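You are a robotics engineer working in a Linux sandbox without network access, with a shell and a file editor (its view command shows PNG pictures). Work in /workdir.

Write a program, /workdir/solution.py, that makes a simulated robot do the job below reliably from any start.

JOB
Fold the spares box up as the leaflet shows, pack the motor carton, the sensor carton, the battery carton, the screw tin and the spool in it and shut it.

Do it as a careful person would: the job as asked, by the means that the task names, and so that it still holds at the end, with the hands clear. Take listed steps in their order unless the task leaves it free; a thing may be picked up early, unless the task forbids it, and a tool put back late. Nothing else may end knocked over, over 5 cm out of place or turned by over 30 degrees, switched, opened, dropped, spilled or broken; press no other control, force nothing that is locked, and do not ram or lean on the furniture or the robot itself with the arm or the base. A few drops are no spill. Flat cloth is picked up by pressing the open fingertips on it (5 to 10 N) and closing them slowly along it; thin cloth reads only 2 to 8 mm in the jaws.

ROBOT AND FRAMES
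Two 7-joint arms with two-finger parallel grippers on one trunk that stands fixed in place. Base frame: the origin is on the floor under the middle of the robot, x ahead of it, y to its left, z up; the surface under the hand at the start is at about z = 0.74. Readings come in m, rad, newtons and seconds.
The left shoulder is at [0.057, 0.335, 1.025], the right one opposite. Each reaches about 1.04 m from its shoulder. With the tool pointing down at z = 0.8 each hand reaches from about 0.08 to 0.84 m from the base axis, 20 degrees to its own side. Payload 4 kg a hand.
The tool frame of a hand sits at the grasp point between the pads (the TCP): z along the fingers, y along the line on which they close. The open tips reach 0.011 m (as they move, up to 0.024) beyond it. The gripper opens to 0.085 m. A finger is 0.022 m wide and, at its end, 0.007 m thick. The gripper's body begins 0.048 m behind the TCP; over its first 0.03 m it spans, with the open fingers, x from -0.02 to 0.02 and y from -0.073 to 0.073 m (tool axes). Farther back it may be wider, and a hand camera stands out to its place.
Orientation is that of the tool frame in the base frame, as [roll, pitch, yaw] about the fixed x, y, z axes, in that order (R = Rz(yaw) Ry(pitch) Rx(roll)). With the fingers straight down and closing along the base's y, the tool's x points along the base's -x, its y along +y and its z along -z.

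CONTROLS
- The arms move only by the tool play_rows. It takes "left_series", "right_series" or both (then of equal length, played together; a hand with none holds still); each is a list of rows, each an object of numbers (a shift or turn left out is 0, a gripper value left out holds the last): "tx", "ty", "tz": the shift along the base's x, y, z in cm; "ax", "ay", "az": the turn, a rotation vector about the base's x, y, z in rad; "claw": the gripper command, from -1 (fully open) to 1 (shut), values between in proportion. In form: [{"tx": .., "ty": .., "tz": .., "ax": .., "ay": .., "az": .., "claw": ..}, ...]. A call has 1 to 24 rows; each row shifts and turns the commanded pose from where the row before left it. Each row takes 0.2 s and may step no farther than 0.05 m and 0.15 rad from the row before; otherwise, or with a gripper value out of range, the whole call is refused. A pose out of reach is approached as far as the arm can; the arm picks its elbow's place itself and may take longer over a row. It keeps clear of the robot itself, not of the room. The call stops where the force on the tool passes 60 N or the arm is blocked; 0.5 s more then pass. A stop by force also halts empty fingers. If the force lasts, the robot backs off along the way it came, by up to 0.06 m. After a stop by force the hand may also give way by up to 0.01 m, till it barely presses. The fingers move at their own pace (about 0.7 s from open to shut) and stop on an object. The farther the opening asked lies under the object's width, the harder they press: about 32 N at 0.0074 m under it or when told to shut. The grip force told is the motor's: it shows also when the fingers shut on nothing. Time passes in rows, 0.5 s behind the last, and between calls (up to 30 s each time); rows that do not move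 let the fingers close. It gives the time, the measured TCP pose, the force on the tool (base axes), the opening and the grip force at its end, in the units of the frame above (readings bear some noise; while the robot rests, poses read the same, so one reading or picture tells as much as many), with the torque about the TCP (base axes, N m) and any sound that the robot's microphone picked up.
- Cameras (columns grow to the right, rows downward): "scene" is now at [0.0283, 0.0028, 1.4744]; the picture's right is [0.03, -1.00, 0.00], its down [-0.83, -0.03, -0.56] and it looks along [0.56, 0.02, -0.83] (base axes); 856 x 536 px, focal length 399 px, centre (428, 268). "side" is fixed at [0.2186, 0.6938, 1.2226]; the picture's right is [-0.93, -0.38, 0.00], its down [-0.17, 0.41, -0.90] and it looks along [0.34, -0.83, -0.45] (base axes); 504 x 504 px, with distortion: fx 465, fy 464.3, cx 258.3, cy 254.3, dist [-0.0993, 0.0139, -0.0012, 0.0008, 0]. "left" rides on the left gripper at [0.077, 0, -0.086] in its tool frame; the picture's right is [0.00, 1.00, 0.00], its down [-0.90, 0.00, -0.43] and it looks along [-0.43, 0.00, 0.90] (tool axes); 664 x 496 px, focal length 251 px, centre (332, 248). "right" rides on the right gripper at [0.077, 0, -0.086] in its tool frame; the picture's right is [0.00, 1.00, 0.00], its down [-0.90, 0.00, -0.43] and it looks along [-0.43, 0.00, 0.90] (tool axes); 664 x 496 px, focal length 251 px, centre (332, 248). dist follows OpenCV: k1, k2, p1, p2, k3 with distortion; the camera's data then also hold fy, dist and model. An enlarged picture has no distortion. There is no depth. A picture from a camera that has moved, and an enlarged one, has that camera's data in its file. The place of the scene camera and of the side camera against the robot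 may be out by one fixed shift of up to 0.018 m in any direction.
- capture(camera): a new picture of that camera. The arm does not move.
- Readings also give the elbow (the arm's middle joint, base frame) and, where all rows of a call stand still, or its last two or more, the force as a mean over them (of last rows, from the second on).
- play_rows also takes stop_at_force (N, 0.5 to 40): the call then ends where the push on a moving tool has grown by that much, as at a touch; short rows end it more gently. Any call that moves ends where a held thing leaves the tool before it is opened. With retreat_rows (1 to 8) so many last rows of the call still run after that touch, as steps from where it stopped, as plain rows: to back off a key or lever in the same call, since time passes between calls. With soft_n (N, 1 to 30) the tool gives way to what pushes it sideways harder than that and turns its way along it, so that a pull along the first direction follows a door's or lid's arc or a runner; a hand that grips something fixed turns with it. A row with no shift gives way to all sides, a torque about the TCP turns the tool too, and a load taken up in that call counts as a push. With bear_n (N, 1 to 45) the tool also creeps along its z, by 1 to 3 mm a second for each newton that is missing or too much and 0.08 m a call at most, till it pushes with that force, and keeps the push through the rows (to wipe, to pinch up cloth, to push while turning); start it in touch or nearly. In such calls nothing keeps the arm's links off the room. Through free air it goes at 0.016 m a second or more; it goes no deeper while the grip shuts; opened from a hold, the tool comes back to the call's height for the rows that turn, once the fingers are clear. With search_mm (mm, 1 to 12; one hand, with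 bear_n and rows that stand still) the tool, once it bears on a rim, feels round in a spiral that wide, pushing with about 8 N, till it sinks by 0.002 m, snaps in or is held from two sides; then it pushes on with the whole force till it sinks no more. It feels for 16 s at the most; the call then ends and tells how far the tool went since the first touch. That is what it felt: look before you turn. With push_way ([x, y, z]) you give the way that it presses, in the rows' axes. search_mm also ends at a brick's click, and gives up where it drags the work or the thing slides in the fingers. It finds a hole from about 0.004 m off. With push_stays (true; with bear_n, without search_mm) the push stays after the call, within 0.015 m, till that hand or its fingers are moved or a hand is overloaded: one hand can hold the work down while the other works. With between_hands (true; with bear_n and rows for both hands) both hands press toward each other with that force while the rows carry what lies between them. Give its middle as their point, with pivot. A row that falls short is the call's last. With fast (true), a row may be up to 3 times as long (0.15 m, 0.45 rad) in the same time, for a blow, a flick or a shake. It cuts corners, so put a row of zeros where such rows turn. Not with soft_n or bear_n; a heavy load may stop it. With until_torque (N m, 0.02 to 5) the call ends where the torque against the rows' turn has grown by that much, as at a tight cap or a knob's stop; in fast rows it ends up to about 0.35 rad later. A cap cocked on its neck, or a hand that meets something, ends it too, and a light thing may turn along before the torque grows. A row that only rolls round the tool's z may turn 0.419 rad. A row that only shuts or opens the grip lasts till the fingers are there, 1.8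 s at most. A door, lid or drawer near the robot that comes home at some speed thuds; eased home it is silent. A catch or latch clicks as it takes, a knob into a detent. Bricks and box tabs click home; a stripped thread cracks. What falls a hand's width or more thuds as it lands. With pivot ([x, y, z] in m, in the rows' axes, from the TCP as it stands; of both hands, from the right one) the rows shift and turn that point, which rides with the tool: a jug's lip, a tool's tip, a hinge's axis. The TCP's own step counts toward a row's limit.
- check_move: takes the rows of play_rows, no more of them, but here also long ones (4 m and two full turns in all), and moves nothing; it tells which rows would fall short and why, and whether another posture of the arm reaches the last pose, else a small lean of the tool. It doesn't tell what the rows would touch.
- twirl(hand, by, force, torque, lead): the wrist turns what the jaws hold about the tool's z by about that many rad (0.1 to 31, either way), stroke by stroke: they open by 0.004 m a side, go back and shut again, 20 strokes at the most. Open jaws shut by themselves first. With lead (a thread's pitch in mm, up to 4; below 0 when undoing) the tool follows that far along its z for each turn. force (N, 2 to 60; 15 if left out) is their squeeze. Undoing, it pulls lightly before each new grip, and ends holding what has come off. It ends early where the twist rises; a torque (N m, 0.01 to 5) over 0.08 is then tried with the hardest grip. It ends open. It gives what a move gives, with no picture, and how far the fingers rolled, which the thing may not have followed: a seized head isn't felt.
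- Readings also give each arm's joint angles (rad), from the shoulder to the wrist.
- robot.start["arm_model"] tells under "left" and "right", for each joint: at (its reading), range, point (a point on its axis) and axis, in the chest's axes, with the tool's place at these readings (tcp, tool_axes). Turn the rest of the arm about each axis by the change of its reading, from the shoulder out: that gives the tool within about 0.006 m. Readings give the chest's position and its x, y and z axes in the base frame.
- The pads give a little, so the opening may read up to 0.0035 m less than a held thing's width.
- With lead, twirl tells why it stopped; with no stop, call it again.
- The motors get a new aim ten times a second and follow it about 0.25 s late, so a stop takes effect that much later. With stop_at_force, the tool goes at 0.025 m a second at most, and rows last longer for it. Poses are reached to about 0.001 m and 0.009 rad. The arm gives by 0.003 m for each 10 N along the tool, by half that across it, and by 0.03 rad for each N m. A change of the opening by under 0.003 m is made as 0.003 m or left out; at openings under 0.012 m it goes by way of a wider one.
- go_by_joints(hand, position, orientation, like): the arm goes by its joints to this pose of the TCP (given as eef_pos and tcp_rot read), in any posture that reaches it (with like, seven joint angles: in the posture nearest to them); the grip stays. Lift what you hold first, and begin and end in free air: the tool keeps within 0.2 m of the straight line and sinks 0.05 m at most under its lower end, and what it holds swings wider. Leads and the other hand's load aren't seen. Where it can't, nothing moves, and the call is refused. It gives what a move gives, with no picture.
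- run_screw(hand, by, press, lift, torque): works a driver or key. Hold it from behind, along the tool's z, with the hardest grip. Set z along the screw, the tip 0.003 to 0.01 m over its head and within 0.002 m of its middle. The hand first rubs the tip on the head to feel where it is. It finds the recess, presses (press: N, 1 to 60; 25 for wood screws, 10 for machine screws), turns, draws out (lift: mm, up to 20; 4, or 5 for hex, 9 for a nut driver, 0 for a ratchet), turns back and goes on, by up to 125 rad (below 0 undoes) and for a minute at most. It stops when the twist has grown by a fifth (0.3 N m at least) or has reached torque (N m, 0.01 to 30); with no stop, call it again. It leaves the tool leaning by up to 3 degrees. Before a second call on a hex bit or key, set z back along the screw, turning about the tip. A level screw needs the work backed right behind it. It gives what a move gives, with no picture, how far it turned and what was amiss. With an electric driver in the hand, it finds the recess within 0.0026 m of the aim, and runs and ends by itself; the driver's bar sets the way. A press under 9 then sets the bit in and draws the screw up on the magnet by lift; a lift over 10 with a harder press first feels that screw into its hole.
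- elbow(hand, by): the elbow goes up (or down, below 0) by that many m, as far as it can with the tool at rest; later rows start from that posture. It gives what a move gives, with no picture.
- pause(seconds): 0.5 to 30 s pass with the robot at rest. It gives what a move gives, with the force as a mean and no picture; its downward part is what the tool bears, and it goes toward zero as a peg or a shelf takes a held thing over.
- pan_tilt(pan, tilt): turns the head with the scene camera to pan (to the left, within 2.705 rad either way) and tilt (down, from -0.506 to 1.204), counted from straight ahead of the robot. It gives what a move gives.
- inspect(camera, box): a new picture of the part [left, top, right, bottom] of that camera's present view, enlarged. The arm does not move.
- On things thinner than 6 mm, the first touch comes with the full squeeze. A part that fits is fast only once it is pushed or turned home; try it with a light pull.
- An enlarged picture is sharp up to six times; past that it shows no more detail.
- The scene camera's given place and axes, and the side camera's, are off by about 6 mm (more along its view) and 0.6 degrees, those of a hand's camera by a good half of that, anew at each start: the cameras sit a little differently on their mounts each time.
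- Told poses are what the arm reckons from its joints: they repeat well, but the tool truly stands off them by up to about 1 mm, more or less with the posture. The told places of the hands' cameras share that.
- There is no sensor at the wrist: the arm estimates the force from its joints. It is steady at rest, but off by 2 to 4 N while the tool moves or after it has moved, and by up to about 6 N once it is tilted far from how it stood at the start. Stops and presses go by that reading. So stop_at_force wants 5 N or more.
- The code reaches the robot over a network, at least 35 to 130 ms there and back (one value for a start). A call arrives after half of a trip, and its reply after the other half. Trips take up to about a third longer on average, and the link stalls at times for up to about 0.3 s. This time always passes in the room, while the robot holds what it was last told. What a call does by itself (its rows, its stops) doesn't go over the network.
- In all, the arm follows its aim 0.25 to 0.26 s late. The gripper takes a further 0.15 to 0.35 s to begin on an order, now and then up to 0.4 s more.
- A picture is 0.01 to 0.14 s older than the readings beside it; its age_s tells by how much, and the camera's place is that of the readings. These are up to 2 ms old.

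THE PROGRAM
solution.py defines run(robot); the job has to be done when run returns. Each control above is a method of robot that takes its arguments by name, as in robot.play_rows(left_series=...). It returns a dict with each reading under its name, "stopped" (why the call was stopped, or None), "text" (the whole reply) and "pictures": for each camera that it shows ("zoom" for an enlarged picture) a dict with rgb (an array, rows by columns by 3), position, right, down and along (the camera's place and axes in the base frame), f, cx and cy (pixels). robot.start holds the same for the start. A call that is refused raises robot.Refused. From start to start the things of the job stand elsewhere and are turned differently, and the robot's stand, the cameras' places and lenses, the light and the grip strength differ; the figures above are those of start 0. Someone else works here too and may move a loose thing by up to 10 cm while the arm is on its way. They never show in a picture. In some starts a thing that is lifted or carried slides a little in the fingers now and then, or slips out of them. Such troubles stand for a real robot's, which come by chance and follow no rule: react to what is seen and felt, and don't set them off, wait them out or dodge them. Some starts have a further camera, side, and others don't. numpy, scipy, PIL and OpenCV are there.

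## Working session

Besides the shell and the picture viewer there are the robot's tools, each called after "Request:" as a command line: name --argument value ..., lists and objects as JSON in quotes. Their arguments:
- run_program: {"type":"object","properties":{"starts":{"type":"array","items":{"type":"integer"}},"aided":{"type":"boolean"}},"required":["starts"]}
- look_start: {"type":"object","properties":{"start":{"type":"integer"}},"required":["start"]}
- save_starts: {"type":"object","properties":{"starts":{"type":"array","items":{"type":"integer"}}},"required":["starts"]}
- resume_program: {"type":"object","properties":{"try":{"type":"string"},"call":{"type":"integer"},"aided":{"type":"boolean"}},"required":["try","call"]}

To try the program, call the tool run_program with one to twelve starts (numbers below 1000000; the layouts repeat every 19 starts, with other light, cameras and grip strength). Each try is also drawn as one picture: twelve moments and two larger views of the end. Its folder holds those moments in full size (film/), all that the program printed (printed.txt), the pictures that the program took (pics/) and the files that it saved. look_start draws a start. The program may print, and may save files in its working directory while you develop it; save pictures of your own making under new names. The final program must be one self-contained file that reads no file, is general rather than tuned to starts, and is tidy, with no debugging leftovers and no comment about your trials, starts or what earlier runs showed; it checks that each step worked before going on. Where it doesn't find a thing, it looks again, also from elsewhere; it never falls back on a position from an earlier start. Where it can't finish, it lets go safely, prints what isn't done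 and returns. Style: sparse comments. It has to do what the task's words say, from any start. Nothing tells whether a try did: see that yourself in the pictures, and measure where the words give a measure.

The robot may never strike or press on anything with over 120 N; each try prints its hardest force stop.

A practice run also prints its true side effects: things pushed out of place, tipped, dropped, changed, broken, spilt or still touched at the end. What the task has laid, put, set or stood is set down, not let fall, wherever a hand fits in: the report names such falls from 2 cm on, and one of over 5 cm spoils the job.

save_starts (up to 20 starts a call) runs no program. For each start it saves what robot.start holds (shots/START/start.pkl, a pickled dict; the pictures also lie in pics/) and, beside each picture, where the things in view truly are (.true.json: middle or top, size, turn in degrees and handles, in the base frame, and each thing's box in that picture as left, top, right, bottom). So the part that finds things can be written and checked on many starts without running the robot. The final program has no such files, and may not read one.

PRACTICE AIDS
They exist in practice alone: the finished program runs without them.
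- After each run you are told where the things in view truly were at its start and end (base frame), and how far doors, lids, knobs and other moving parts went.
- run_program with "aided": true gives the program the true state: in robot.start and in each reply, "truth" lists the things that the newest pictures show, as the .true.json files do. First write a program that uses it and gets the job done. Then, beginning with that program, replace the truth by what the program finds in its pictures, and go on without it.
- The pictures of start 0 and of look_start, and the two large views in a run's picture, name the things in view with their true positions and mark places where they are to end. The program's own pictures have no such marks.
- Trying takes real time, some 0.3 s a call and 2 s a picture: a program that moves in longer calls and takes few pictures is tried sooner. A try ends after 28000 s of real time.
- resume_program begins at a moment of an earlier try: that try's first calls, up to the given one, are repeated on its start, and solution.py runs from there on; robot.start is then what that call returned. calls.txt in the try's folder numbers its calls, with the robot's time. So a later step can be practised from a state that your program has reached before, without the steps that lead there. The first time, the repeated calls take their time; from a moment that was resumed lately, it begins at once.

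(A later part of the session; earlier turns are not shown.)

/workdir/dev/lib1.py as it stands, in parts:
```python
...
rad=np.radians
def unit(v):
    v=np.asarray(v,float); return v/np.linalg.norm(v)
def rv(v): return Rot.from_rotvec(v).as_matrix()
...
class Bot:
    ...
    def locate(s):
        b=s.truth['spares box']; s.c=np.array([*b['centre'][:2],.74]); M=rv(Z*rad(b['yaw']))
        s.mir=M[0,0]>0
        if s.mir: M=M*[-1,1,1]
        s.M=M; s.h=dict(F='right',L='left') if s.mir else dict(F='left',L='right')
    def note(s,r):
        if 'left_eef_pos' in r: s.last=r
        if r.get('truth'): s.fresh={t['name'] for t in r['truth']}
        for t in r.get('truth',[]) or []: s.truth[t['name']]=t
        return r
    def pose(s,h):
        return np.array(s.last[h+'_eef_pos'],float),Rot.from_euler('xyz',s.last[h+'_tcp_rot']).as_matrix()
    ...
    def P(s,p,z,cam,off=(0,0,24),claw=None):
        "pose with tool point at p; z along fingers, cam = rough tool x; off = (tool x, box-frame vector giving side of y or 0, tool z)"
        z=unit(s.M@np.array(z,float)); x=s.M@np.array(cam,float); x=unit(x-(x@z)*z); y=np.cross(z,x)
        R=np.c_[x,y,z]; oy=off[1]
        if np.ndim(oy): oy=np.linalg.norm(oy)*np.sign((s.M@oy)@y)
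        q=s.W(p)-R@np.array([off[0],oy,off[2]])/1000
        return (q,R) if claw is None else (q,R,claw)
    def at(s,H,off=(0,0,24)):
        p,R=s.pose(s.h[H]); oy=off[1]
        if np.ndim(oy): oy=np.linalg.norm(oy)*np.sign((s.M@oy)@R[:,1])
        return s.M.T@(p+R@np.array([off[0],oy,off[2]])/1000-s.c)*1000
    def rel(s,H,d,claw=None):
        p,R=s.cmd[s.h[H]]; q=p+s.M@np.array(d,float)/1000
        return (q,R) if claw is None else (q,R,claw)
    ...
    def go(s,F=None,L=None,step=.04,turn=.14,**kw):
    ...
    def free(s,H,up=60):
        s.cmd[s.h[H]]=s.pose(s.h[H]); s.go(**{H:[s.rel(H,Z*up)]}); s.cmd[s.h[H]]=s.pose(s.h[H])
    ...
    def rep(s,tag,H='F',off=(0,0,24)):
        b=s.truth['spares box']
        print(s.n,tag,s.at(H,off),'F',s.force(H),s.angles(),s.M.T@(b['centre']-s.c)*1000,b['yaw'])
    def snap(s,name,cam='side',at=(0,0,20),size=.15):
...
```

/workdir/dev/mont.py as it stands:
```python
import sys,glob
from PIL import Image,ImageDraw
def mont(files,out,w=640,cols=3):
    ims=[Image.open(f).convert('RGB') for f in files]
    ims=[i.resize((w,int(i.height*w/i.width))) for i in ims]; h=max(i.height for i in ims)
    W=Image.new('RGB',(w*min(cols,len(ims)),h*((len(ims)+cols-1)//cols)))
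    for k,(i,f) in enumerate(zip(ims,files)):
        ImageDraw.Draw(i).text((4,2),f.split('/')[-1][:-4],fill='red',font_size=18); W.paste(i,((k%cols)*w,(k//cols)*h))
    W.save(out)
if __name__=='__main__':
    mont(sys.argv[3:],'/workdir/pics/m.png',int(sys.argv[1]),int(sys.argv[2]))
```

```bash
cd /workdir; head -22 runs/010_start3/printed.txt | cut -c1-220; python3 - <<'EOF'
import pickle
st=pickle.load(open('/workdir/shots/3/start.pkl','rb'))
print(st['left_joint angles'],st['right_joint angles'])
EOF
```

```text
6 table [146.1 -34.9  -0.1] F [ 0.4  1.1 -0.9]  [0. 0. 1.] -168.0
7 lifted [116.9 -37.4  35. ] F [12.8 -1.9  2.1] rs=47 [-4.9  1.   1. ] -169.0
8 free [150.2 -36.3  38. ] F [-0.2  0.5 -1.4] rs=19 [-4.9  1.   1. ] -169.0
10 under [107.2 -35.1  32.4] F [ 5.7  0.4 -1.5] rs=58 [-4.9  1.   1. ] -169.0
11 90 [ 91.2 -34.8  38.3] F [ 4.7  0.2 -1.5] rs=82 [-4.9  1.   1. ] -169.0
12   back [117.9 -35.1  40.1] F [-2.4 -0.8 -1.1] rs=39 [-4.9  1.   1. ] -169.0
13 105 [ 79.5 -35.5  37.8] F [ 1.8  0.7 -0.5] rs=39 [-5.1  0.1  1. ] -169.0
14   back [110.  -35.   37.9] F [-2.3  0.2 -0.1] rs=39 [-5.1  0.1  1. ] -169.0
15 120 [ 70.4 -35.1  33.8] F [-0.1  0.7  0.6] rs=39 [-5.1  0.1  1. ] -169.0
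16   back [100.4 -34.9  34.8] F [ 0.5  0.3 -1.3] rs=39 [-5.1  0.1  1. ] -169.0
17 130 [ 64.6 -34.6  29.9] F [ 0.1 -1.8 -0.1] rs=39 [-5.1  0.1  1. ] -169.0
18   back [ 95.1 -34.1  31.3] F [ 0.4 -0.8 -0.9] rs=39 [-5.1  0.1  1. ] -169.0
  !! 26 ['left hand out of reach, approached as far as the arm can: row 3 (row 3: joint 7 at its end (1 is at the shoulder); short by 0.024 m and 0.07 rad)']
  !! 27 ['left hand out of reach, approached as far as the arm can: row 1 (row 1: joint 7 at its end (1 is at the shoulder); short by 0.033 m and 0.07 rad)']
27 table [-56.4 -36.  109.3] F [0.4 1.2 0.3] rs=38 [0. 0. 1.] -169.0
  !! 28 ['left hand out of reach, approached as far as the arm can: row 1 (row 1: joint 7 at its end (1 is at the shoulder); short by 0.028 m and 0.087 rad)']
28 lifted [-56.3 -36.1 109.4] F [0.4 1.2 0.4] rs=38 [0. 0. 1.] -169.0
  !! 29 ['left hand out of reach, approached as far as the arm can: row 1 (row 1: joint 7 at its end (1 is at the shoulder); short by 0.038 m and 0.087 rad)']
29 free [-56.3 -36.1 109.4] F [0.4 1.1 0.4] rs=38 [0. 0. 1.] -169.0
  !! 30 ['left hand out of reach, approached as far as the arm can: row 1 (row 1: joint 7 at its end (1 is at the shoulder); short by 0.024 m and 0.122 rad)']
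  !! 31 ['left hand out of reach, approached as far as the arm can: row 1 (row 1: joint 7 at its end (1 is at the shoulder); short by 0.01 m and 0.052 rad)']
31 under [-56.7 -36.2 107.6] F [-0.1  0.7  0.3] rs=38 [-1.2 -0.8  1. ] -169.0
[-0.023, 0.374, -0.403, 1.377, 0.145, 1.419, 2.765] [-0.187, 0.578, -0.822, 1.475, 0.431, 1.274, 2.461]
```

View /workdir/runs/010_start3/s1.png

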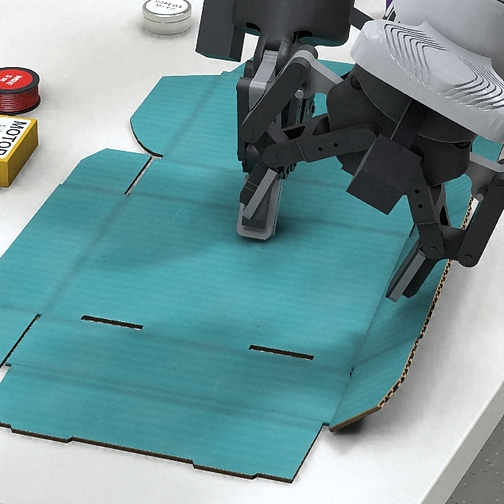

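```bash
cd /workdir; cat > dev/e5.py <<'EOF'
def lean(u,deg): return -Z*np.cos(rad(deg))-np.array(u)*np.sin(rad(deg))
def run(robot):
    B=Bot(robot)
    u=X; nose=(0,u*42.5,11); y=-35*Y; z=lean(u,25)
    def pol(a,r=32,off=1.5):
        a=rad(a); return B.P(u*(91.5+r*np.cos(a)+off*np.sin(a))+y+Z*(1.5+r*np.sin(a)-off*np.cos(a)),z,-Y,nose)
    def sweep(a0,a1): B.go(F=[pol(a) for a in np.linspace(a0,a1,int(abs(a1-a0)/12)+2)],step=.012)
    B.go(F=[B.P(u*145+y+Z*40,z,-Y,nose),B.P(u*145+y+Z*12,z,-Y,nose),pol(20)])
    lo=20
    for a,w in ((88,0),(88,0),(88,20),(110,0),(125,0),(125,20),(140,0)):
        sweep(lo,a); B.rep('to %d'%a,'F',nose)
        if w: B.note(robot.pause(seconds=w)); B.n+=1; B.rep('held','F',nose)
        sweep(a,lo); B.rep('   back','F',nose)
        B.note(robot.pause(seconds=5)); B.n+=1; B.rep('   5s','F',nose)
    B.snap('s')
    B.note(robot.pause(seconds=30)); B.rep('   30s','F',nose)
EOF
cat dev/lib1.py dev/e5.py > solution.py
```

```text
(no output)
```

Request:
resume_program --try "runs/010_start3" --call 12 --aided true

```text
start 3: the program ran to its end; ended at 166 s after 27 calls; force stops 0; side effects: kit box is still touched; picture: runs/011_start3/film.png
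truly, at the start (base frame, m): spares box middle [0.549, 0.092, 0.741], turned -168.0 degrees; motor carton middle [0.756, 0.037, 0.75], turned 105.0 degrees; spares box inside top [0.55, 0.091, 0.743], turned -168.0 degrees; sensor carton middle [0.778, 0.203, 0.749], turned 153.0 degrees; battery carton middle [0.803, 0.264, 0.748], turned -177.0 degrees; screw tin middle [0.769, -0.209, 0.748], turned 179.0 degrees; spool middle [0.803, -0.042, 0.749], turned 91.0 degrees; alcohol bottle middle [0.553, -0.308, 0.786], turned -90.0 degrees; spares box right lid wing middle [0.488, -0.125, 0.741], turned to 0.0 degrees (shut 90.0, open 0.0); flux bottle middle [0.492, -0.308, 0.772], turned -90.0 degrees; lens fluid bottle middle [0.435, -0.308, 0.781], turned -90.0 degrees; spares box lid flap middle [0.61, -0.189, 0.741], turned to 0.0 degrees (shut 90.0, open 0.0); glue remover bottle middle [0.615, -0.308, 0.777], turned -90.0 degrees; spares box lid middle [0.591, -0.1, 0.741], turned to 0.0 degrees (shut 90.0, open 0.0); contact cleaner bottle middle [0.675, -0.308, 0.79], turned -90.0 degrees; spares box right back ear middle [0.458, -0.03, 0.741], turned to 0.0 degrees (shut 90.0, open 0.0)
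truly, at the end (base frame, m): spares box middle [0.554, 0.095, 0.741], turned -170.0 degrees; motor carton middle [0.756, 0.037, 0.75], turned 105.0 degrees; spares box inside top [0.555, 0.093, 0.743], turned -170.0 degrees; sensor carton middle [0.778, 0.203, 0.749], turned 153.0 degrees; battery carton middle [0.803, 0.264, 0.748], turned -177.0 degrees; screw tin middle [0.769, -0.209, 0.748], turned 179.0 degrees; spool middle [0.803, -0.042, 0.749], turned 91.0 degrees; spares box right side middle [0.458, 0.077, 0.765], turned to 73.3 degrees (shut 90.0, open 0.0); spares box back wall middle [0.572, -0.005, 0.742], turned to 0.0 degrees (shut 90.0, open 0.0); spares box right front ear middle [0.439, 0.178, 0.765], turned to -0.0 degrees (shut 90.0, open 0.0); spares box right back ear middle [0.475, -0.021, 0.764], turned to -0.1 degrees (shut 90.0, open 0.0); spares box front wall middle [0.536, 0.194, 0.742], turned to 0.0 degrees (shut 90.0, open 0.0); spares box left back ear middle [0.686, 0.017, 0.742], turned to 0.0 degrees (shut 90.0, open 0.0); spares box left side middle [0.668, 0.115, 0.742], turned to 0.0 degrees (shut 90.0, open 0.0); spares box wall top middle [0.532, 0.221, 0.742], turned to -0.0 degrees (shut 90.0, open 0.0); spares box lid middle [0.589, -0.099, 0.742], turned to -0.0 degrees (shut 90.0, open 0.0)
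truly, parts that move: spares box right lid wing turns from 90 (shut) to 0 (open) degrees: 0 at the start, 0 to 0 on the way, 0 at the end; spares box lid flap turns from 90 (shut) to 0 (open) degrees: 0 at the start, 0 to 0 on the way, 0 at the end; spares box lid turns from 90 (shut) to 0 (open) degrees: 0 at the start, -0.1 to 0 on the way, -0 at the end; spares box right back ear turns from 90 (shut) to 0 (open) degrees: 0 at the start, -0.1 to 0.1 on the way, -0.1 at the end; spares box back wall turns from 90 (shut) to 0 (open) degrees: -0 at the start, -0 to -0 on the way, 0 at the end; spares box left back ear turns from 90 (shut) to 0 (open) degrees: 0 at the start, 0 to 0 on the way, 0 at the end; spares box right side turns from 90 (shut) to 0 (open) degrees: 0 at the start, 0 to 134.1 on the way, 73.3 at the end; spares box left side turns from 90 (shut) to 0 (open) degrees: 0 at the start, 0 to 0 on the way, 0 at the end
2 to 88 [ 96.4 -35.3  32.7] F [ 4.   0.8 -3.5] rs=80 [-0.2 -1.   1. ] -169.0
3    back [122.9 -35.1   9.8] F [-0.5 -0.2  2.1] rs=41 [-0.2 -1.   1. ] -169.0
4    5s [123.  -34.9  10.1] F [-0.6 -0.3  2.1] rs=41 [-0.2 -1.   1. ] -169.0
5 to 88 [ 96.8 -35.3  32.8] F [ 6.4 -0.5 -0.8] rs=80 [-0.2 -1.   1. ] -169.0
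6    back [122.3 -35.3  10.5] F [-1.1  0.1  1.8] rs=42 [-0.2 -1.   1. ] -169.0
7    5s [122.8 -35.3  10. ] F [-1.   0.4  1.9] rs=42 [-0.2 -1.   1. ] -169.0
8 to 88 [ 97.2 -35.4  33.2] F [ 6.9 -0.9  1.8] rs=80 [-0.2 -1.   1. ] -169.0
9 held [ 97.  -35.5  33.2] F [ 6.7 -1.2  1.9] rs=80 [-0.2 -1.   1. ] -170.0
10    back [122.7 -35.2   9.9] F [-1.6  0.6  0.8] rs=45 [-0.2 -1.   1. ] -170.0
11    5s [122.6 -35.   10.1] F [-1.6  0.6  0.9] rs=45 [-0.2 -1.   1. ] -170.0
12 to 110 [ 83.7 -35.1  33.2] F [ 6.  -0.5  1.6] rs=102 [-0.2 -1.   1. ] -170.0
13    back [122.5 -35.2   9.9] F [ 0.6 -2.4 -0.1] rs=50 [-0.2 -1.   1. ] -170.0
14    5s [122.5 -35.   10.1] F [ 0.6 -2.5 -0.1] rs=50 [-0.2 -1.   1. ] -170.0
15 to 125 [ 76.4 -35.   29.8] F [ 5.2 -1.2  2.4] rs=117 [-0.2 -1.   1. ] -170.0
16    back [123.1 -35.7  10.4] F [-0.5 -0.2  2.4] rs=58 [-0.2 -1.   1. ] -170.0
17    5s [123.1 -35.8  10.1] F [-0.4 -0.5  2.8] rs=58 [-0.2 -1.   1. ] -170.0
18 to 125 [ 76.1 -34.8  29.7] F [ 4.5 -1.7  3.8] rs=118 [-0.2 -1.   1. ] -170.0
19 held [ 75.8 -34.9  29.6] F [ 4.  -1.9  3.1] rs=118 [-0.2 -1.   1. ] -170.0
20    back [123.2 -35.5  10.7] F [ 1.  -0.7  0.3] rs=70 [-0.2 -1.   1. ] -170.0
21    5s [123.1 -35.5  10.8] F [ 0.9 -0.7  0.3] rs=70 [-0.2 -1.   1. ] -170.0
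22 to 140 [ 69.1 -35.3  24.3] F [3.6 0.1 2. ] rs=134 [-0.2 -1.   1. ] -170.0
23    back [122.5 -35.7  10.4] F [-0.6  1.7  0.8] rs=73 [-0.2 -1.   1. ] -170.0
24    5s [122.5 -35.8  10.5] F [-0.7  1.8  0.8] rs=73 [-0.2 -1.   1. ] -170.0
26    30s [122.5 -35.8  10.5] F [-0.5  1.7  0.9] rs=73 [ 0.6 -2.2  1. ] -170.0
```

```bash
cd /workdir
cat > dev/e5.py <<'EOF'
def lean(u,deg): return -Z*np.cos(rad(deg))-np.array(u)*np.sin(rad(deg))
def run(robot):
    B=Bot(robot)
    u=X; nose=(0,u*42.5,11); y=-35*Y; z=lean(u,25)
    def pol(a,r=32,off=1.5):
        a=rad(a); return B.P(u*(91.5+r*np.cos(a)+off*np.sin(a))+y+Z*(1.5+r*np.sin(a)-off*np.cos(a)),z,-Y,nose)
    def sweep(a0,a1): B.go(F=[pol(a) for a in np.linspace(a0,a1,int(abs(a1-a0)/12)+2)],step=.012)
    B.go(F=[B.P(u*145+y+Z*40,z,-Y,nose),B.P(u*145+y+Z*12,z,-Y,nose),pol(20)])
    lo=20
    for a,w in ((150,0),(150,3),(150,10),(150,30),(150,30),(175,0),(175,10),(175,30)):
        sweep(lo,a); 
        if w: B.note(robot.pause(seconds=w)); B.n+=1
        B.rep('held %d %d'%(a,w),'F',nose)
        lo=50
        sweep(a,lo); B.rep('   back','F',nose)
    B.snap('s')
    B.note(robot.pause(seconds=30)); B.rep('   30s','F',nose)
EOF
cat dev/lib1.py dev/e5.py > solution.py
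```

```text
(no output)
```

Request:
resume_program --try "runs/010_start3" --call 12 --aided true

```text
start 3: the program ran to its end; ended at 213 s after 26 calls; force stops 0; side effects: kit box is still touched; picture: runs/012_start3/film.png
truly, at the start (base frame, m): spares box middle [0.549, 0.092, 0.741], turned -168.0 degrees; motor carton middle [0.756, 0.037, 0.75], turned 105.0 degrees; spares box inside top [0.55, 0.091, 0.743], turned -168.0 degrees; sensor carton middle [0.778, 0.203, 0.749], turned 153.0 degrees; battery carton middle [0.803, 0.264, 0.748], turned -177.0 degrees; screw tin middle [0.769, -0.209, 0.748], turned 179.0 degrees; spool middle [0.803, -0.042, 0.749], turned 91.0 degrees; alcohol bottle middle [0.553, -0.308, 0.786], turned -90.0 degrees; spares box right lid wing middle [0.488, -0.125, 0.741], turned to 0.0 degrees (shut 90.0, open 0.0); flux bottle middle [0.492, -0.308, 0.772], turned -90.0 degrees; lens fluid bottle middle [0.435, -0.308, 0.781], turned -90.0 degrees; spares box lid flap middle [0.61, -0.189, 0.741], turned to 0.0 degrees (shut 90.0, open 0.0); glue remover bottle middle [0.615, -0.308, 0.777], turned -90.0 degrees; spares box lid middle [0.591, -0.1, 0.741], turned to 0.0 degrees (shut 90.0, open 0.0); contact cleaner bottle middle [0.675, -0.308, 0.79], turned -90.0 degrees; spares box right back ear middle [0.458, -0.03, 0.741], turned to 0.0 degrees (shut 90.0, open 0.0)
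truly, at the end (base frame, m): spares box middle [0.556, 0.095, 0.741], turned -170.0 degrees; motor carton middle [0.756, 0.037, 0.75], turned 105.0 degrees; spares box inside top [0.556, 0.093, 0.743], turned -170.0 degrees; sensor carton middle [0.778, 0.203, 0.749], turned 153.0 degrees; battery carton middle [0.803, 0.264, 0.748], turned -177.0 degrees; screw tin middle [0.769, -0.209, 0.748], turned 179.0 degrees; spool middle [0.803, -0.042, 0.749], turned 91.0 degrees; spares box right side middle [0.468, 0.079, 0.766], turned to 95.0 degrees (shut 90.0, open 0.0); spares box back wall middle [0.573, -0.004, 0.742], turned to 0.0 degrees (shut 90.0, open 0.0); spares box right front ear middle [0.432, 0.17, 0.767], turned to -41.0 degrees (shut 90.0, open 0.0); spares box right back ear middle [0.466, -0.016, 0.767], turned to -41.0 degrees (shut 90.0, open 0.0); spares box front wall middle [0.538, 0.194, 0.742], turned to -0.0 degrees (shut 90.0, open 0.0); spares box left back ear middle [0.687, 0.016, 0.742], turned to 0.0 degrees (shut 90.0, open 0.0); spares box left side middle [0.67, 0.115, 0.742], turned to 0.0 degrees (shut 90.0, open 0.0); spares box wall top middle [0.534, 0.221, 0.742], turned to 0.0 degrees (shut 90.0, open 0.0); spares box lid middle [0.589, -0.099, 0.742], turned to -0.0 degrees (shut 90.0, open 0.0)
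truly, parts that move: spares box right lid wing turns from 90 (shut) to 0 (open) degrees: 0 at the start, 0 to 0 on the way, 0 at the end; spares box lid flap turns from 90 (shut) to 0 (open) degrees: 0 at the start, 0 to 0 on the way, 0 at the end; spares box lid turns from 90 (shut) to 0 (open) degrees: 0 at the start, -0.1 to 0 on the way, -0 at the end; spares box right back ear turns from 90 (shut) to 0 (open) degrees: 0 at the start, -72 to 0.1 on the way, -41 at the end; spares box back wall turns from 90 (shut) to 0 (open) degrees: 0 at the start, 0 to 0 on the way, 0 at the end; spares box right side turns from 90 (shut) to 0 (open) degrees: 38.6 at the start, 38.6 to 158.7 on the way, 95 at the end; spares box right front ear turns from 90 (shut) to 0 (open) degrees: 0 at the start, -72.1 to 0 on the way, -41 at the end; spares box left back ear turns from 90 (shut) to 0 (open) degrees: 0 at the start, 0 to 0 on the way, 0 at the end
2 held 150 0 [ 68.1 -35.   22.1] F [ 7.8 -1.   7.6] rs=137 rfe=-4 rbe=-4 [-0.2 -1.   1. ] -169.0
3    back [113.8 -35.3  24.8] F [-0.5 -0.1  1.5] rs=70 rfe=-1 rbe=-1 [-0.2 -1.   1. ] -169.0
5 held 150 3 [ 68.  -35.2  20.5] F [ 7.4 -2.1  5.4] rs=140 rfe=-10 rbe=-10 [-0.2 -1.   1. ] -169.0
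6    back [114.2 -35.7  24.4] F [-1.1  2.   0.5] rs=80 rfe=-1 rbe=-1 [-0.2 -1.   1. ] -169.0
8 held 150 10 [ 68.6 -35.3  20. ] F [ 6.7 -0.1  7.8] rs=139 rfe=-10 rbe=-10 [-0.2 -1.   1. ] -169.0
9    back [114.4 -36.2  23.6] F [-1.   1.1  0.2] rs=83 rfe=-1 rbe=-1 [-0.2 -1.   1. ] -170.0
11 held 150 30 [ 68.  -35.4  20.4] F [5.4 0.9 7.8] rs=139 rfe=-10 rbe=-10 [-0.2 -1.   1. ] -170.0
12    back [114.1 -35.9  24.3] F [-2.5  1.4  0.2] rs=83 rfe=-1 rbe=-1 [-0.2 -1.   1. ] -170.0
14 held 150 30 [ 67.6 -35.7  20.6] F [6.2 0.8 7.7] rs=140 rfe=-10 rbe=-10 [-1.2 -0.8  1. ] -170.0
15    back [114.2 -35.6  24.3] F [-1.   0.9 -0.5] rs=83 rfe=-1 rbe=-1 [-1.2 -0.8  1. ] -170.0
16 held 175 0 [ 69.1 -34.9  14.4] F [15.5 -5.2 21.5] rs=146 rfe=-23 rbe=-23 [-1.2 -0.8  1. ] -170.0
17    back [113.9 -35.5  24.8] F [-0.4  1.4 -0.5] rs=85 rfe=-12 rbe=-12 [-1.2 -0.8  1. ] -170.0
19 held 175 10 [ 64.9 -35.3   9.5] F [ 6.1 -2.5 12.5] rs=159 rfe=-72 rbe=-72 [-1.2 -0.8  1. ] -170.0
20    back [114.3 -35.8  24.7] F [-1.1  0.1  0.3] rs=95 rfe=-40 rbe=-40 [-1.4 -1.8  1. ] -170.0
22 held 175 30 [ 65.2 -35.    9.3] F [ 9.  -3.9 13.5] rs=159 rfe=-72 rbe=-72 [-1.4 -1.8  1. ] -170.0
23    back [114.2 -35.2  24.5] F [0.9 1.6 0.3] rs=95 rfe=-41 rbe=-41 [-1.4 -1.8  1. ] -170.0
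25    30s [114.2 -35.2  24.6] F [1.  1.5 0.5] rs=95 rfe=-41 rbe=-41 [-1.4 -1.8  1. ] -170.0
```

```bash
cd /workdir
cat > dev/lib2.py <<'EOF'
def lean(u,deg): return -Z*np.cos(rad(deg))-unit(u)*np.sin(rad(deg))
def claw(w): return float(1-2*w/85.2)
def reach(w): return 11+np.sqrt(57.15**2-(w/2-4.9)**2)-43.04-.9*(1-w/85)
def tilt(z):
    a=np.cross(-Z,z); n=np.linalg.norm(a)
    return rv(a/n*np.arctan2(n,-z[2])) if n>1e-9 else np.eye(3)
def camdir(H,z,psi):
    s=1 if H=='F' else -1
    return tilt(unit(z))@[np.cos(rad(psi)),s*np.sin(rad(psi)),0]
class Rig(Bot):
    def psi(s,H):
        R=s.M.T@s.cmd[s.h[H]][1]; x=tilt(R[:,2]).T@R[:,0]
        return (np.degrees(np.arctan2(x[1]*(1 if H=='F' else -1),x[0]))+45)%360-45,R[:,2]
    def Q(s,H,p,z,psi,off=(0,0,24),w=None): return s.P(p,z,camdir(H,z,psi),off,None if w is None else claw(w))
    def path(s,H,goal,psi,high=130):
        p0=s.M.T@(s.cmd[s.h[H]][0]-s.c)*1000; p1=s.M.T@(goal[0]-s.c)*1000
        a0,z0=s.psi(H); z1=s.M.T@goal[1][:,2]
        a=p0+Z*max(0,high-p0[2]); b=p1+Z*max(0,high-p1[2])
        way=[s.Q(H,a,z0,a0,(0,0,0))]
        n=int(max(abs(psi-a0)/60,1))+1
        for t in np.arange(1,n+1)/n: way.append(s.Q(H,a+(b-a)*t,z0+(z1-z0)*t,a0+(psi-a0)*t,(0,0,0))+goal[2:])
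        return way+[goal]
    def travel(s,H,p,z,psi,off=(0,0,24),w=None,high=130):
        return s.go(**{H:s.path(H,s.Q(H,p,z,psi,off,w),psi,high)},step=.048,turn=.148)
    def park(s,H,psi=None):
        s.cmd[s.h[H]]=s.pose(s.h[H])
        s.travel(H,[0,-220 if H=='F' else 260,230],-Z,s.psi(H)[0] if psi is None else psi)
    def press(s,H,p,z,psi,n=30,pre=(0,0,0),w=0):
        off=(0,0,reach(w))
        s.travel(H,np.add(p,Z*12),z,psi,off,w)
        s.go(**{H:[s.Q(H,np.add(p,-Z*8),z,psi,off)]},stop_at_force=6)
        s.go(**{H:[s.rel(H,0*Z)]*4},bear_n=n,push_stays=True,push_way=[0,0,-1])
        if np.any(pre): s.go(**{H:[s.rel(H,pre)]*3},bear_n=n,push_stays=True,push_way=[0,0,-1])
    def wait(s,t): s.note(s.r.pause(seconds=t)); s.n+=1
def square(B,goal):
    B.park('F',270)
    B.press('L',[0,60,3],-Z,0,12,w=85)
    p,R=B.cmd[B.h['L']]; yaw=np.arctan2(-B.M[1,0],-B.M[0,0]); T=rv(-Z*yaw)
    q=np.array([*goal,.74])+T@(p-B.c)
    B.go(L=[(q,T@R)],step=.01,turn=.04); B.locate(); B.rep('squared','L')
    B.free('L',30)
def side(B,sg):
    u=X*sg; nose=(0,u*42.5,11); y=-35*Y
    B.press('L',[0,45,3],lean(Y,30),0,36,pre=u*6); B.locate()
    z=lean(u,3); Q=lambda p:B.Q('F',p,z,270,nose)
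    B.travel('F',u*146+y+Z*10,z,270,nose,85)
    B.go(F=[Q(u*146+y-Z*5)],stop_at_force=6); z0=B.at('F',nose)[2]
    way=[Q(u*x+y+Z*(z0-1)) for x in(138,130,124)]
    for a in (5,12,20,28,36,44,52): way.append(Q(u*(89.5+35*np.cos(rad(a)))+y+Z*(z0+1+41*np.sin(rad(a)))))
    B.go(F=way); B.rep('lifted','F',nose); B.wait(2)
    B.go(F=[Q(u*150+y+Z*38)]); B.rep('free','F',nose); B.locate()
    z=lean(u,25)
    def pol(a,r=32,off=1.5):
        a=rad(a); return Q(u*(91.5+r*np.cos(a)+off*np.sin(a))+y+Z*(1.5+r*np.sin(a)-off*np.cos(a)))
    B.go(F=[Q(u*150+y+Z*6),Q(u*135+y+Z*6)]+[pol(a) for a in np.linspace(20,150,12)],step=.012); B.wait(10); B.rep('held','F',nose)
    B.go(F=[pol(a) for a in np.linspace(140,60,6)],step=.012); B.rep('side','F',nose)
    B.free('F',70); B.free('L',20)
def ear(B,H,sg,q=45):
    u=X*sg; v=-Y if H=='F' else Y; w=32; off=(0,-u*w/2,reach(w)); B.locate()
    Q=lambda a,b:B.Q(H,u*a+v*b+Z*14,-Z,270,off)
    B.travel(H,u*122+v*108+Z*14,-Z,270,off,w)
    B.go(**{H:[Q(*k) for k in((95,108),(77,102),(69,88),(68,65),(68,q))]},step=.01); B.wait(8); B.rep('ear held',H,off)
    B.snap('ear%s%d'%(H,sg))
    B.go(**{H:[Q(68,70),Q(70,100)]},step=.01); B.rep('ear',H,off)
EOF
cat > dev/e6.py <<'EOF'
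def run(robot):
    B=Rig(robot)
    square(B,(.52,.10))
    side(B,1); side(B,-1)
    B.press('L',[0,45,3],lean(Y,30),0,20)
    ear(B,'F',-1); ear(B,'F',1)
    B.free('L',20); B.park('L',270)
    B.press('F',[0,-45,3],lean(-Y,30),0,20)
    ear(B,'L',-1); ear(B,'L',1)
    B.free('F',20); B.park('F',0); B.park('L',0)
    B.snap('end'); B.snap('end2','scene',size=.2); B.rep('end')
EOF
cat dev/lib1.py dev/lib2.py dev/e6.py > solution.py
```

```text
(no output)
```

Request:
run_program --starts '[3]' --aided true

```text
start 3: the program ran to its end; ended at 195 s after 71 calls; force stops 0; side effects: none; picture: runs/013_start3/film.png
truly, at the start (base frame, m): spares box middle [0.549, 0.092, 0.741], turned -168.0 degrees; motor carton middle [0.756, 0.037, 0.75], turned 105.0 degrees; spares box inside top [0.55, 0.091, 0.743], turned -168.0 degrees; sensor carton middle [0.778, 0.203, 0.749], turned 153.0 degrees; battery carton middle [0.803, 0.264, 0.748], turned -177.0 degrees; screw tin middle [0.769, -0.209, 0.748], turned 179.0 degrees; spool middle [0.803, -0.042, 0.749], turned 91.0 degrees; alcohol bottle middle [0.553, -0.308, 0.786], turned -90.0 degrees; spares box right lid wing middle [0.488, -0.125, 0.741], turned to 0.0 degrees (shut 90.0, open 0.0); flux bottle middle [0.492, -0.308, 0.772], turned -90.0 degrees; lens fluid bottle middle [0.435, -0.308, 0.781], turned -90.0 degrees; spares box lid flap middle [0.61, -0.189, 0.741], turned to 0.0 degrees (shut 90.0, open 0.0); glue remover bottle middle [0.615, -0.308, 0.777], turned -90.0 degrees; spares box lid middle [0.591, -0.1, 0.741], turned to 0.0 degrees (shut 90.0, open 0.0); contact cleaner bottle middle [0.675, -0.308, 0.79], turned -90.0 degrees; spares box right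 back ear middle [0.458, -0.03, 0.741], turned to 0.0 degrees (shut 90.0, open 0.0)
truly, at the end (base frame, m): spares box middle [0.526, 0.101, 0.742], turned -174.0 degrees; motor carton middle [0.756, 0.037, 0.75], turned 105.0 degrees; spares box inside top [0.526, 0.1, 0.743], turned -174.0 degrees; sensor carton middle [0.778, 0.203, 0.749], turned 153.0 degrees; battery carton middle [0.803, 0.264, 0.748], turned -177.0 degrees; screw tin middle [0.769, -0.209, 0.748], turned 179.0 degrees; spool middle [0.803, -0.042, 0.749], turned 91.0 degrees; spares box lid flap middle [0.557, -0.184, 0.742], turned to 0.0 degrees (shut 90.0, open 0.0); spares box lid middle [0.547, -0.094, 0.742], turned to -0.0 degrees (shut 90.0, open 0.0); alcohol bottle middle [0.553, -0.308, 0.786], turned -90.0 degrees; spares box inner wall middle [0.509, 0.256, 0.742], turned to -0.0 degrees (shut 90.0, open 0.0); spares box wall top middle [0.512, 0.229, 0.742], turned to 0.0 degrees (shut 90.0, open 0.0); glue remover bottle middle [0.615, -0.308, 0.777], turned -90.0 degrees; spares box right front ear middle [0.451, 0.168, 0.77], turned to 87.4 degrees (shut 90.0, open 0.0); spares box left front ear middle [0.583, 0.183, 0.769], turned to 87.6 degrees (shut 90.0, open 0.0); flux bottle middle [0.492, -0.308, 0.772], turned -90.0 degrees
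truly, parts that move: spares box right lid wing turns from 90 (shut) to 0 (open) degrees: 0 at the start, 0 to 0 on the way, 0 at the end; spares box lid flap turns from 90 (shut) to 0 (open) degrees: 0 at the start, 0 to 0 on the way, 0 at the end; spares box lid turns from 90 (shut) to 0 (open) degrees: 0 at the start, -0.1 to 0 on the way, -0 at the end; spares box right back ear turns from 90 (shut) to 0 (open) degrees: 0 at the start, -12.4 to 151.1 on the way, 89.4 at the end; spares box inner wall turns from 90 (shut) to 0 (open) degrees: 0 at the start, 0 to 0 on the way, -0 at the end; spares box wall top turns from 90 (shut) to 0 (open) degrees: -0 at the start, -0 to -0 on the way, 0 at the end; spares box back wall turns from 90 (shut) to 0 (open) degrees: -0 at the start, -0 to 0.1 on the way, 0 at the end; spares box left back ear turns from 90 (shut) to 0 (open) degrees: 0 at the start, -8 to 146.3 on the way, 86.8 at the end
6 squared [  4.7  59.1 -11.3] F [-3.1  1.7  9.4]  [0. 0. 1.] -174.0
14 lifted [118.4 -37.7  33.7] F [11.7 -3.7  2. ] rs=45 [-5.1 -0.5  1. ] -176.0
16 free [149.5 -35.5  38.5] F [-1.2  0.3 -1.3] rs=21 [-5.1 -0.5  1. ] -176.0
18 held [ 66.3 -36.7  22.6] F [ 4.1 -2.9  6.7] rbe=-12 rs=140 rfe=-12 [-0.1 -1.   1. ] -176.0
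19 side [108.3 -35.9  28.2] F [ 0.2 -1.5  1.5] rbe=-1 rs=83 rfe=-1 [-0.1 -1.   1. ] -176.0
28 lifted [-117.1  -39.5   37.6] F [-8.5 -2.4  3.2] rbe=-1 rs=83 ls=52 ~rfe=-1 [ 1.9 -1.1  1. ] -174.0
30 free [-148.4  -35.1   36.6] F [ 1.2 -0.3 -1.1] rbe=-1 rs=83 ls=25 ~rfe=-1 [ 1.9 -1.1  1. ] -174.0
32 held [-68.4 -36.2  22.8] F [-5.4 -1.   5.3] rbe=-1 lbe=-8 rs=83 ls=138 ~rfe=-1 lfe=-8 [-1.   0.1  1. ] -174.0
33 side [-106.9  -35.6   27.4] F [ 1.7  0.4 -0.5] rbe=-1 lbe=-1 rs=83 ls=82 ~rfe=-1 lfe=-1 [-1.1 -0.9  1. ] -174.0
41 ear held [-68.6 -46.1  14.6] F [ 0.4 -0.5 -1.8] rbe=-1 lbe=-1 rs=83 ls=81 ~rfe=-1 lfe=148 [-1.1 -0.9  1. ] -174.0
43 ear [ -70.6 -100.8   14.5] F [ 2.4  0.  -1.1] rbe=-1 lbe=-1 rs=83 ls=81 ~rfe=-1 lfe=88 [-1.1 -0.9  1. ] -174.0
46 ear held [ 67.  -46.2  14.7] F [ 0.  -0.7 -1.5] rbe=-1 lbe=-1 rs=81 ls=81 rfe=148 ~lfe=88 [-1.   0.1  1. ] -174.0
48 ear [  69.8 -101.    14.9] F [-0.   0.5 -1.2] rbe=-1 lbe=-1 rs=81 ls=81 rfe=87 ~lfe=88 [-1.1 -0.9  1. ] -174.0
58 ear held [-66.2  46.3  13.5] F [ 0.4  1.6 -0.2] ~rbe=-1 lbe=146 rs=81 ls=83 rfe=87 lfe=88 [0. 0. 1.] -174.0
60 ear [-67.9 100.3  12.3] F [-0.4  1.1  0. ] ~rbe=-1 lbe=87 ~rs=81 ls=82 rfe=87 lfe=88 [0. 0. 1.] -174.0
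63 ear held [69.8 45.7 13.1] F [0.1 0.1 0.8] rbe=151 ~lbe=87 rs=80 ls=82 rfe=87 lfe=88 [-0.9  1.1  1. ] -174.0
65 ear [ 71.6 100.9  13.6] F [ 1.5  0.5 -0.8] rbe=89 ~lbe=87 rs=80 ~ls=82 rfe=87 lfe=88 [-0.9  1.1  1. ] -174.0
71 end [   0.3 -218.8  231.3] F [ 2.5  1.  -0.9] ~rbe=89 ~lbe=87 ~rs=80 ~ls=82 rfe=87 lfe=88 [-0.9  1.1  2. ] -174.0
```

```bash
cd /workdir; python3 dev/mont.py 560 3 runs/013_start3/{earF1,end,end2}.png
```

```text
(no output)
```

View /workdir/pics/m.png

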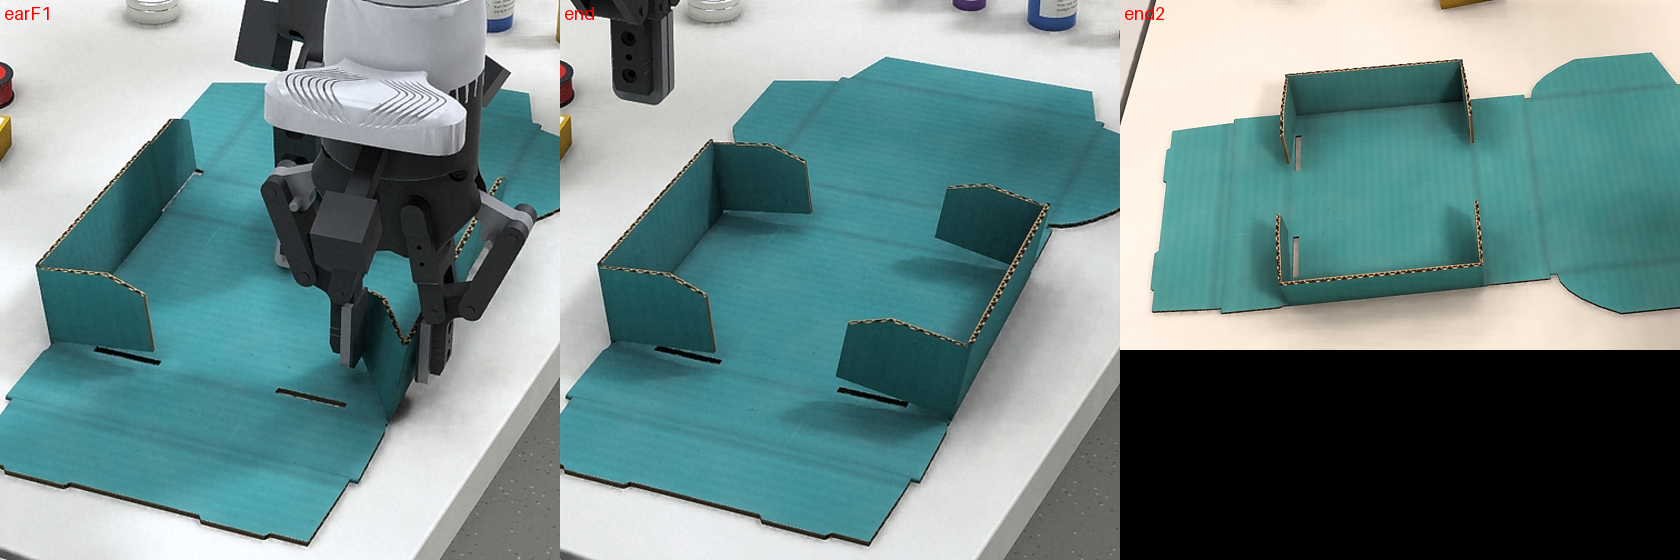

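```bash
cd /workdir; cat > dev/e7.py <<'EOF'
def run(robot):
    B=Rig(robot)
    u=-Y; nose=(0,u*42.5,11)
    B.press('L',[0,55,3],lean(Y,30),0,30,pre=u*3); B.locate()
    z=lean(u,3); Q=lambda s,h:B.Q('F',u*s+Z*h,z,0,nose)
    B.travel('F',u*184+Z*10,z,0,nose,85)
    B.go(F=[Q(184,-5)],stop_at_force=6); z0=B.at('F',nose)[2]
    B.go(F=[Q(176,z0-1),Q(169,z0-1)]); B.rep('push','F',nose)
    for s,h in ((168,5),(167,12),(163,23),(156,35),(147,45),(135,53),(120,60),(105,64)):
        B.go(F=[Q(s,h)],step=.007); B.rep('lift','F',nose)
    B.snap('a',at=(0,-80,30),size=.12); B.wait(3)
    B.go(F=[Q(130,55),Q(175,40)],step=.012); B.rep('free','F',nose)
    B.snap('b',at=(0,-80,30),size=.12)
EOF
cat dev/lib1.py dev/lib2.py dev/e7.py > solution.py; tail -3 runs/013_start3/calls.txt
```

```text
69 194.4 s play_rows
70 194.4 s inspect
71 194.6 s inspect
```

Request:
resume_program --try "runs/013_start3" --call 71 --aided true

```text
start 3: the program ran to its end; ended at 222 s after 20 calls; force stops 0; side effects: kit box is still touched; picture: runs/014_start3/film.png
truly, at the start (base frame, m): spares box middle [0.549, 0.092, 0.741], turned -168.0 degrees; motor carton middle [0.756, 0.037, 0.75], turned 105.0 degrees; spares box inside top [0.55, 0.091, 0.743], turned -168.0 degrees; sensor carton middle [0.778, 0.203, 0.749], turned 153.0 degrees; battery carton middle [0.803, 0.264, 0.748], turned -177.0 degrees; screw tin middle [0.769, -0.209, 0.748], turned 179.0 degrees; spool middle [0.803, -0.042, 0.749], turned 91.0 degrees; alcohol bottle middle [0.553, -0.308, 0.786], turned -90.0 degrees; spares box right lid wing middle [0.488, -0.125, 0.741], turned to 0.0 degrees (shut 90.0, open 0.0); flux bottle middle [0.492, -0.308, 0.772], turned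 -90.0 degrees; lens fluid bottle middle [0.435, -0.308, 0.781], turned -90.0 degrees; spares box lid flap middle [0.61, -0.189, 0.741], turned to 0.0 degrees (shut 90.0, open 0.0); glue remover bottle middle [0.615, -0.308, 0.777], turned -90.0 degrees; spares box lid middle [0.591, -0.1, 0.741], turned to 0.0 degrees (shut 90.0, open 0.0); contact cleaner bottle middle [0.675, -0.308, 0.79], turned -90.0 degrees; spares box right back ear middle [0.458, -0.03, 0.741], turned to 0.0 degrees (shut 90.0, open 0.0)
truly, at the end (base frame, m): spares box middle [0.53, 0.106, 0.741], turned -174.0 degrees; motor carton middle [0.756, 0.037, 0.75], turned 105.0 degrees; spares box inside top [0.53, 0.104, 0.743], turned -174.0 degrees; sensor carton middle [0.778, 0.203, 0.749], turned 153.0 degrees; battery carton middle [0.803, 0.264, 0.748], turned -177.0 degrees; screw tin middle [0.769, -0.209, 0.748], turned 179.0 degrees; spool middle [0.803, -0.042, 0.749], turned 91.0 degrees; spares box back wall middle [0.541, 0.006, 0.742], turned to 0.1 degrees (shut 90.0, open 0.0); spares box inner wall middle [0.513, 0.258, 0.751], turned to 2.7 degrees (shut 90.0, open 0.0); spares box wall top middle [0.516, 0.233, 0.742], turned to 15.7 degrees (shut 90.0, open 0.0); spares box front wall middle [0.519, 0.206, 0.742], turned to -0.0 degrees (shut 90.0, open 0.0); spares box right back ear middle [0.469, 0.025, 0.77], turned to 89.3 degrees (shut 90.0, open 0.0); spares box left back ear middle [0.605, 0.039, 0.769], turned to 86.8 degrees (shut 90.0, open 0.0); spares box left front ear middle [0.587, 0.187, 0.769], turned to 87.5 degrees (shut 90.0, open 0.0); spares box right front ear middle [0.455, 0.172, 0.77], turned to 87.4 degrees (shut 90.0, open 0.0); spares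 box right side middle [0.435, 0.095, 0.765], turned to 79.8 degrees (shut 90.0, open 0.0)
truly, parts that move: spares box right lid wing turns from 90 (shut) to 0 (open) degrees: 0 at the start, 0 to 0 on the way, 0 at the end; spares box lid flap turns from 90 (shut) to 0 (open) degrees: 0 at the start, 0 to 0 on the way, 0 at the end; spares box lid turns from 90 (shut) to 0 (open) degrees: 0 at the start, -0.2 to 0 on the way, -0.2 at the end; spares box right back ear turns from 90 (shut) to 0 (open) degrees: 0 at the start, -12.4 to 151.1 on the way, 89.3 at the end; spares box inner wall turns from 90 (shut) to 0 (open) degrees: 0 at the start, 0 to 17.8 on the way, 2.7 at the end; spares box wall top turns from 90 (shut) to 0 (open) degrees: -0 at the start, -0 to 27.3 on the way, 15.7 at the end; spares box back wall turns from 90 (shut) to 0 (open) degrees: -0 at the start, -0 to 0.1 on the way, 0.1 at the end; spares box left back ear turns from 90 (shut) to 0 (open) degrees: 0 at the start, -8 to 146.3 on the way, 86.8 at the end
7 push [  -0.6 -177.6   -0. ] F [  0.2 -12.7   5.4] rfe=87 lfe=88 lbe=87 rbe=89 ~ls=82 rs=80 [-0.1 -1.   1. ] -174.0
8 lift [  -0.7 -177.1    4. ] F [ -1.7 -13.4  -1.1] iw=2 wt=2 rfe=87 lfe=88 lbe=87 rbe=89 ~ls=82 rs=80 [-0.1 -1.   1. ] -174.0
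9 lift [  -1.  -175.6   11.4] F [ -0.4 -13.   -1.4] iw=6 wt=6 rfe=87 lfe=88 lbe=87 rbe=89 ~ls=82 rs=80 fw=1 [-1.   0.1  1. ] -174.0
10 lift [  -0.8 -171.8   23. ] F [  1.2 -14.3  -0.1] iw=12 wt=12 rfe=87 lfe=88 lbe=87 rbe=89 ~ls=82 rs=80 fw=2 [-1.   0.1  1. ] -174.0
11 lift [  -0.9 -162.2   36.2] F [  1.1 -10.    3.3] iw=18 wt=27 rfe=87 lfe=88 lbe=87 rbe=89 ~ls=82 rs=80 [-1.   0.1  1. ] -174.0
12 lift [  -0.9 -146.4   44.2] F [-0.4 -2.3 -2.8] iw=3 wt=16 rfe=87 lfe=88 lbe=87 rbe=89 ~ls=82 rs=80 [-1.   0.1  1. ] -174.0
13 lift [  -0.1 -134.1   52.2] F [-0.6 -2.  -1.6] iw=3 wt=16 rfe=87 lfe=88 lbe=87 rbe=89 ~ls=82 rs=80 [-1.1 -0.9  1. ] -174.0
14 lift [   0.  -118.9   58.6] F [ 1.1 -1.1 -2.6] iw=3 wt=16 rfe=87 lfe=88 lbe=87 rbe=89 ~ls=82 rs=80 [-1.1 -0.9  1. ] -174.0
15 lift [  -0.3 -104.    62.7] F [ 3.7 -1.1 -0.5] iw=3 wt=16 rfe=87 lfe=88 lbe=87 rbe=89 ~ls=82 rs=80 [-1.1 -0.9  1. ] -174.0
19 free [  -1.  -173.9   39.4] F [ 1.5 -1.6 -0.4] iw=3 wt=16 rfe=87 lfe=88 lbe=87 rbe=89 ~ls=82 rs=80 [-2.2 -1.8  1. ] -174.0
```

```bash
cd /workdir; cat > dev/e7.py <<'EOF'
def run(robot):
    B=Rig(robot); B.cmd['left']=B.pose('left')
    u=-Y; nose=(0,u*42.5,11)
    z=lean(u,38); Q=lambda s,h:B.Q('F',u*s+Z*h,z,0,nose)
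    B.go(F=[Q(190,40),Q(190,7)])
    for s,h in ((168,8),(160,25),(148,42),(135,50),(118,48),(103,40),(90,40),(76,42)):
        B.go(F=[Q(s,h)],step=.007); B.rep('lift','F',nose)
    B.snap('a',at=(0,-80,40),size=.12); B.wait(6)
    B.go(F=[Q(110,35),Q(140,35)],step=.012); B.rep('free','F',nose)
    B.snap('b',at=(0,-80,40),size=.12)
    B.go(F=[Q(165,70),Q(165,125),Q(220,125)])
    def K(s,h,w,lam): return B.Q('F',u*s+Z*h,lean(u,lam),0,(0,-u*w/2,reach(w)),w)
    B.go(F=[K(150,125,60,25),K(150,76,60,25)])
    for k in ((115,77,60,25),(90,81,60,25),(66,80,60,25),(48,69,60,25),(40,51,58,25),(41,41,45,22),(48,29,34,17),(56,22,24,10),(62,19,16,4),(68,17,9,0),(68,17,0,0)):
        B.go(F=[K(*k)]*2,step=.007); B.rep('over','F',(0,-u*k[2]/2,reach(k[2]))); print('   w',B.last['left_width'],B.last['left_finger_force'])
        if k[0] in(48,62): B.snap('c%d'%k[1],at=(0,-80,40),size=.12)
    B.wait(3)
    B.go(F=[B.rel('F',0*Z,claw(40))]*4); B.rep('open')
    B.free('F',70); B.rep('end')
    B.snap('d',at=(0,-80,40),size=.12)
EOF
cat dev/lib1.py dev/lib2.py dev/e7.py > solution.py; tail -3 runs/014_start3/calls.txt
```

```text
89 219.1 s pause
90 221.8 s play_rows
91 221.8 s inspect
```

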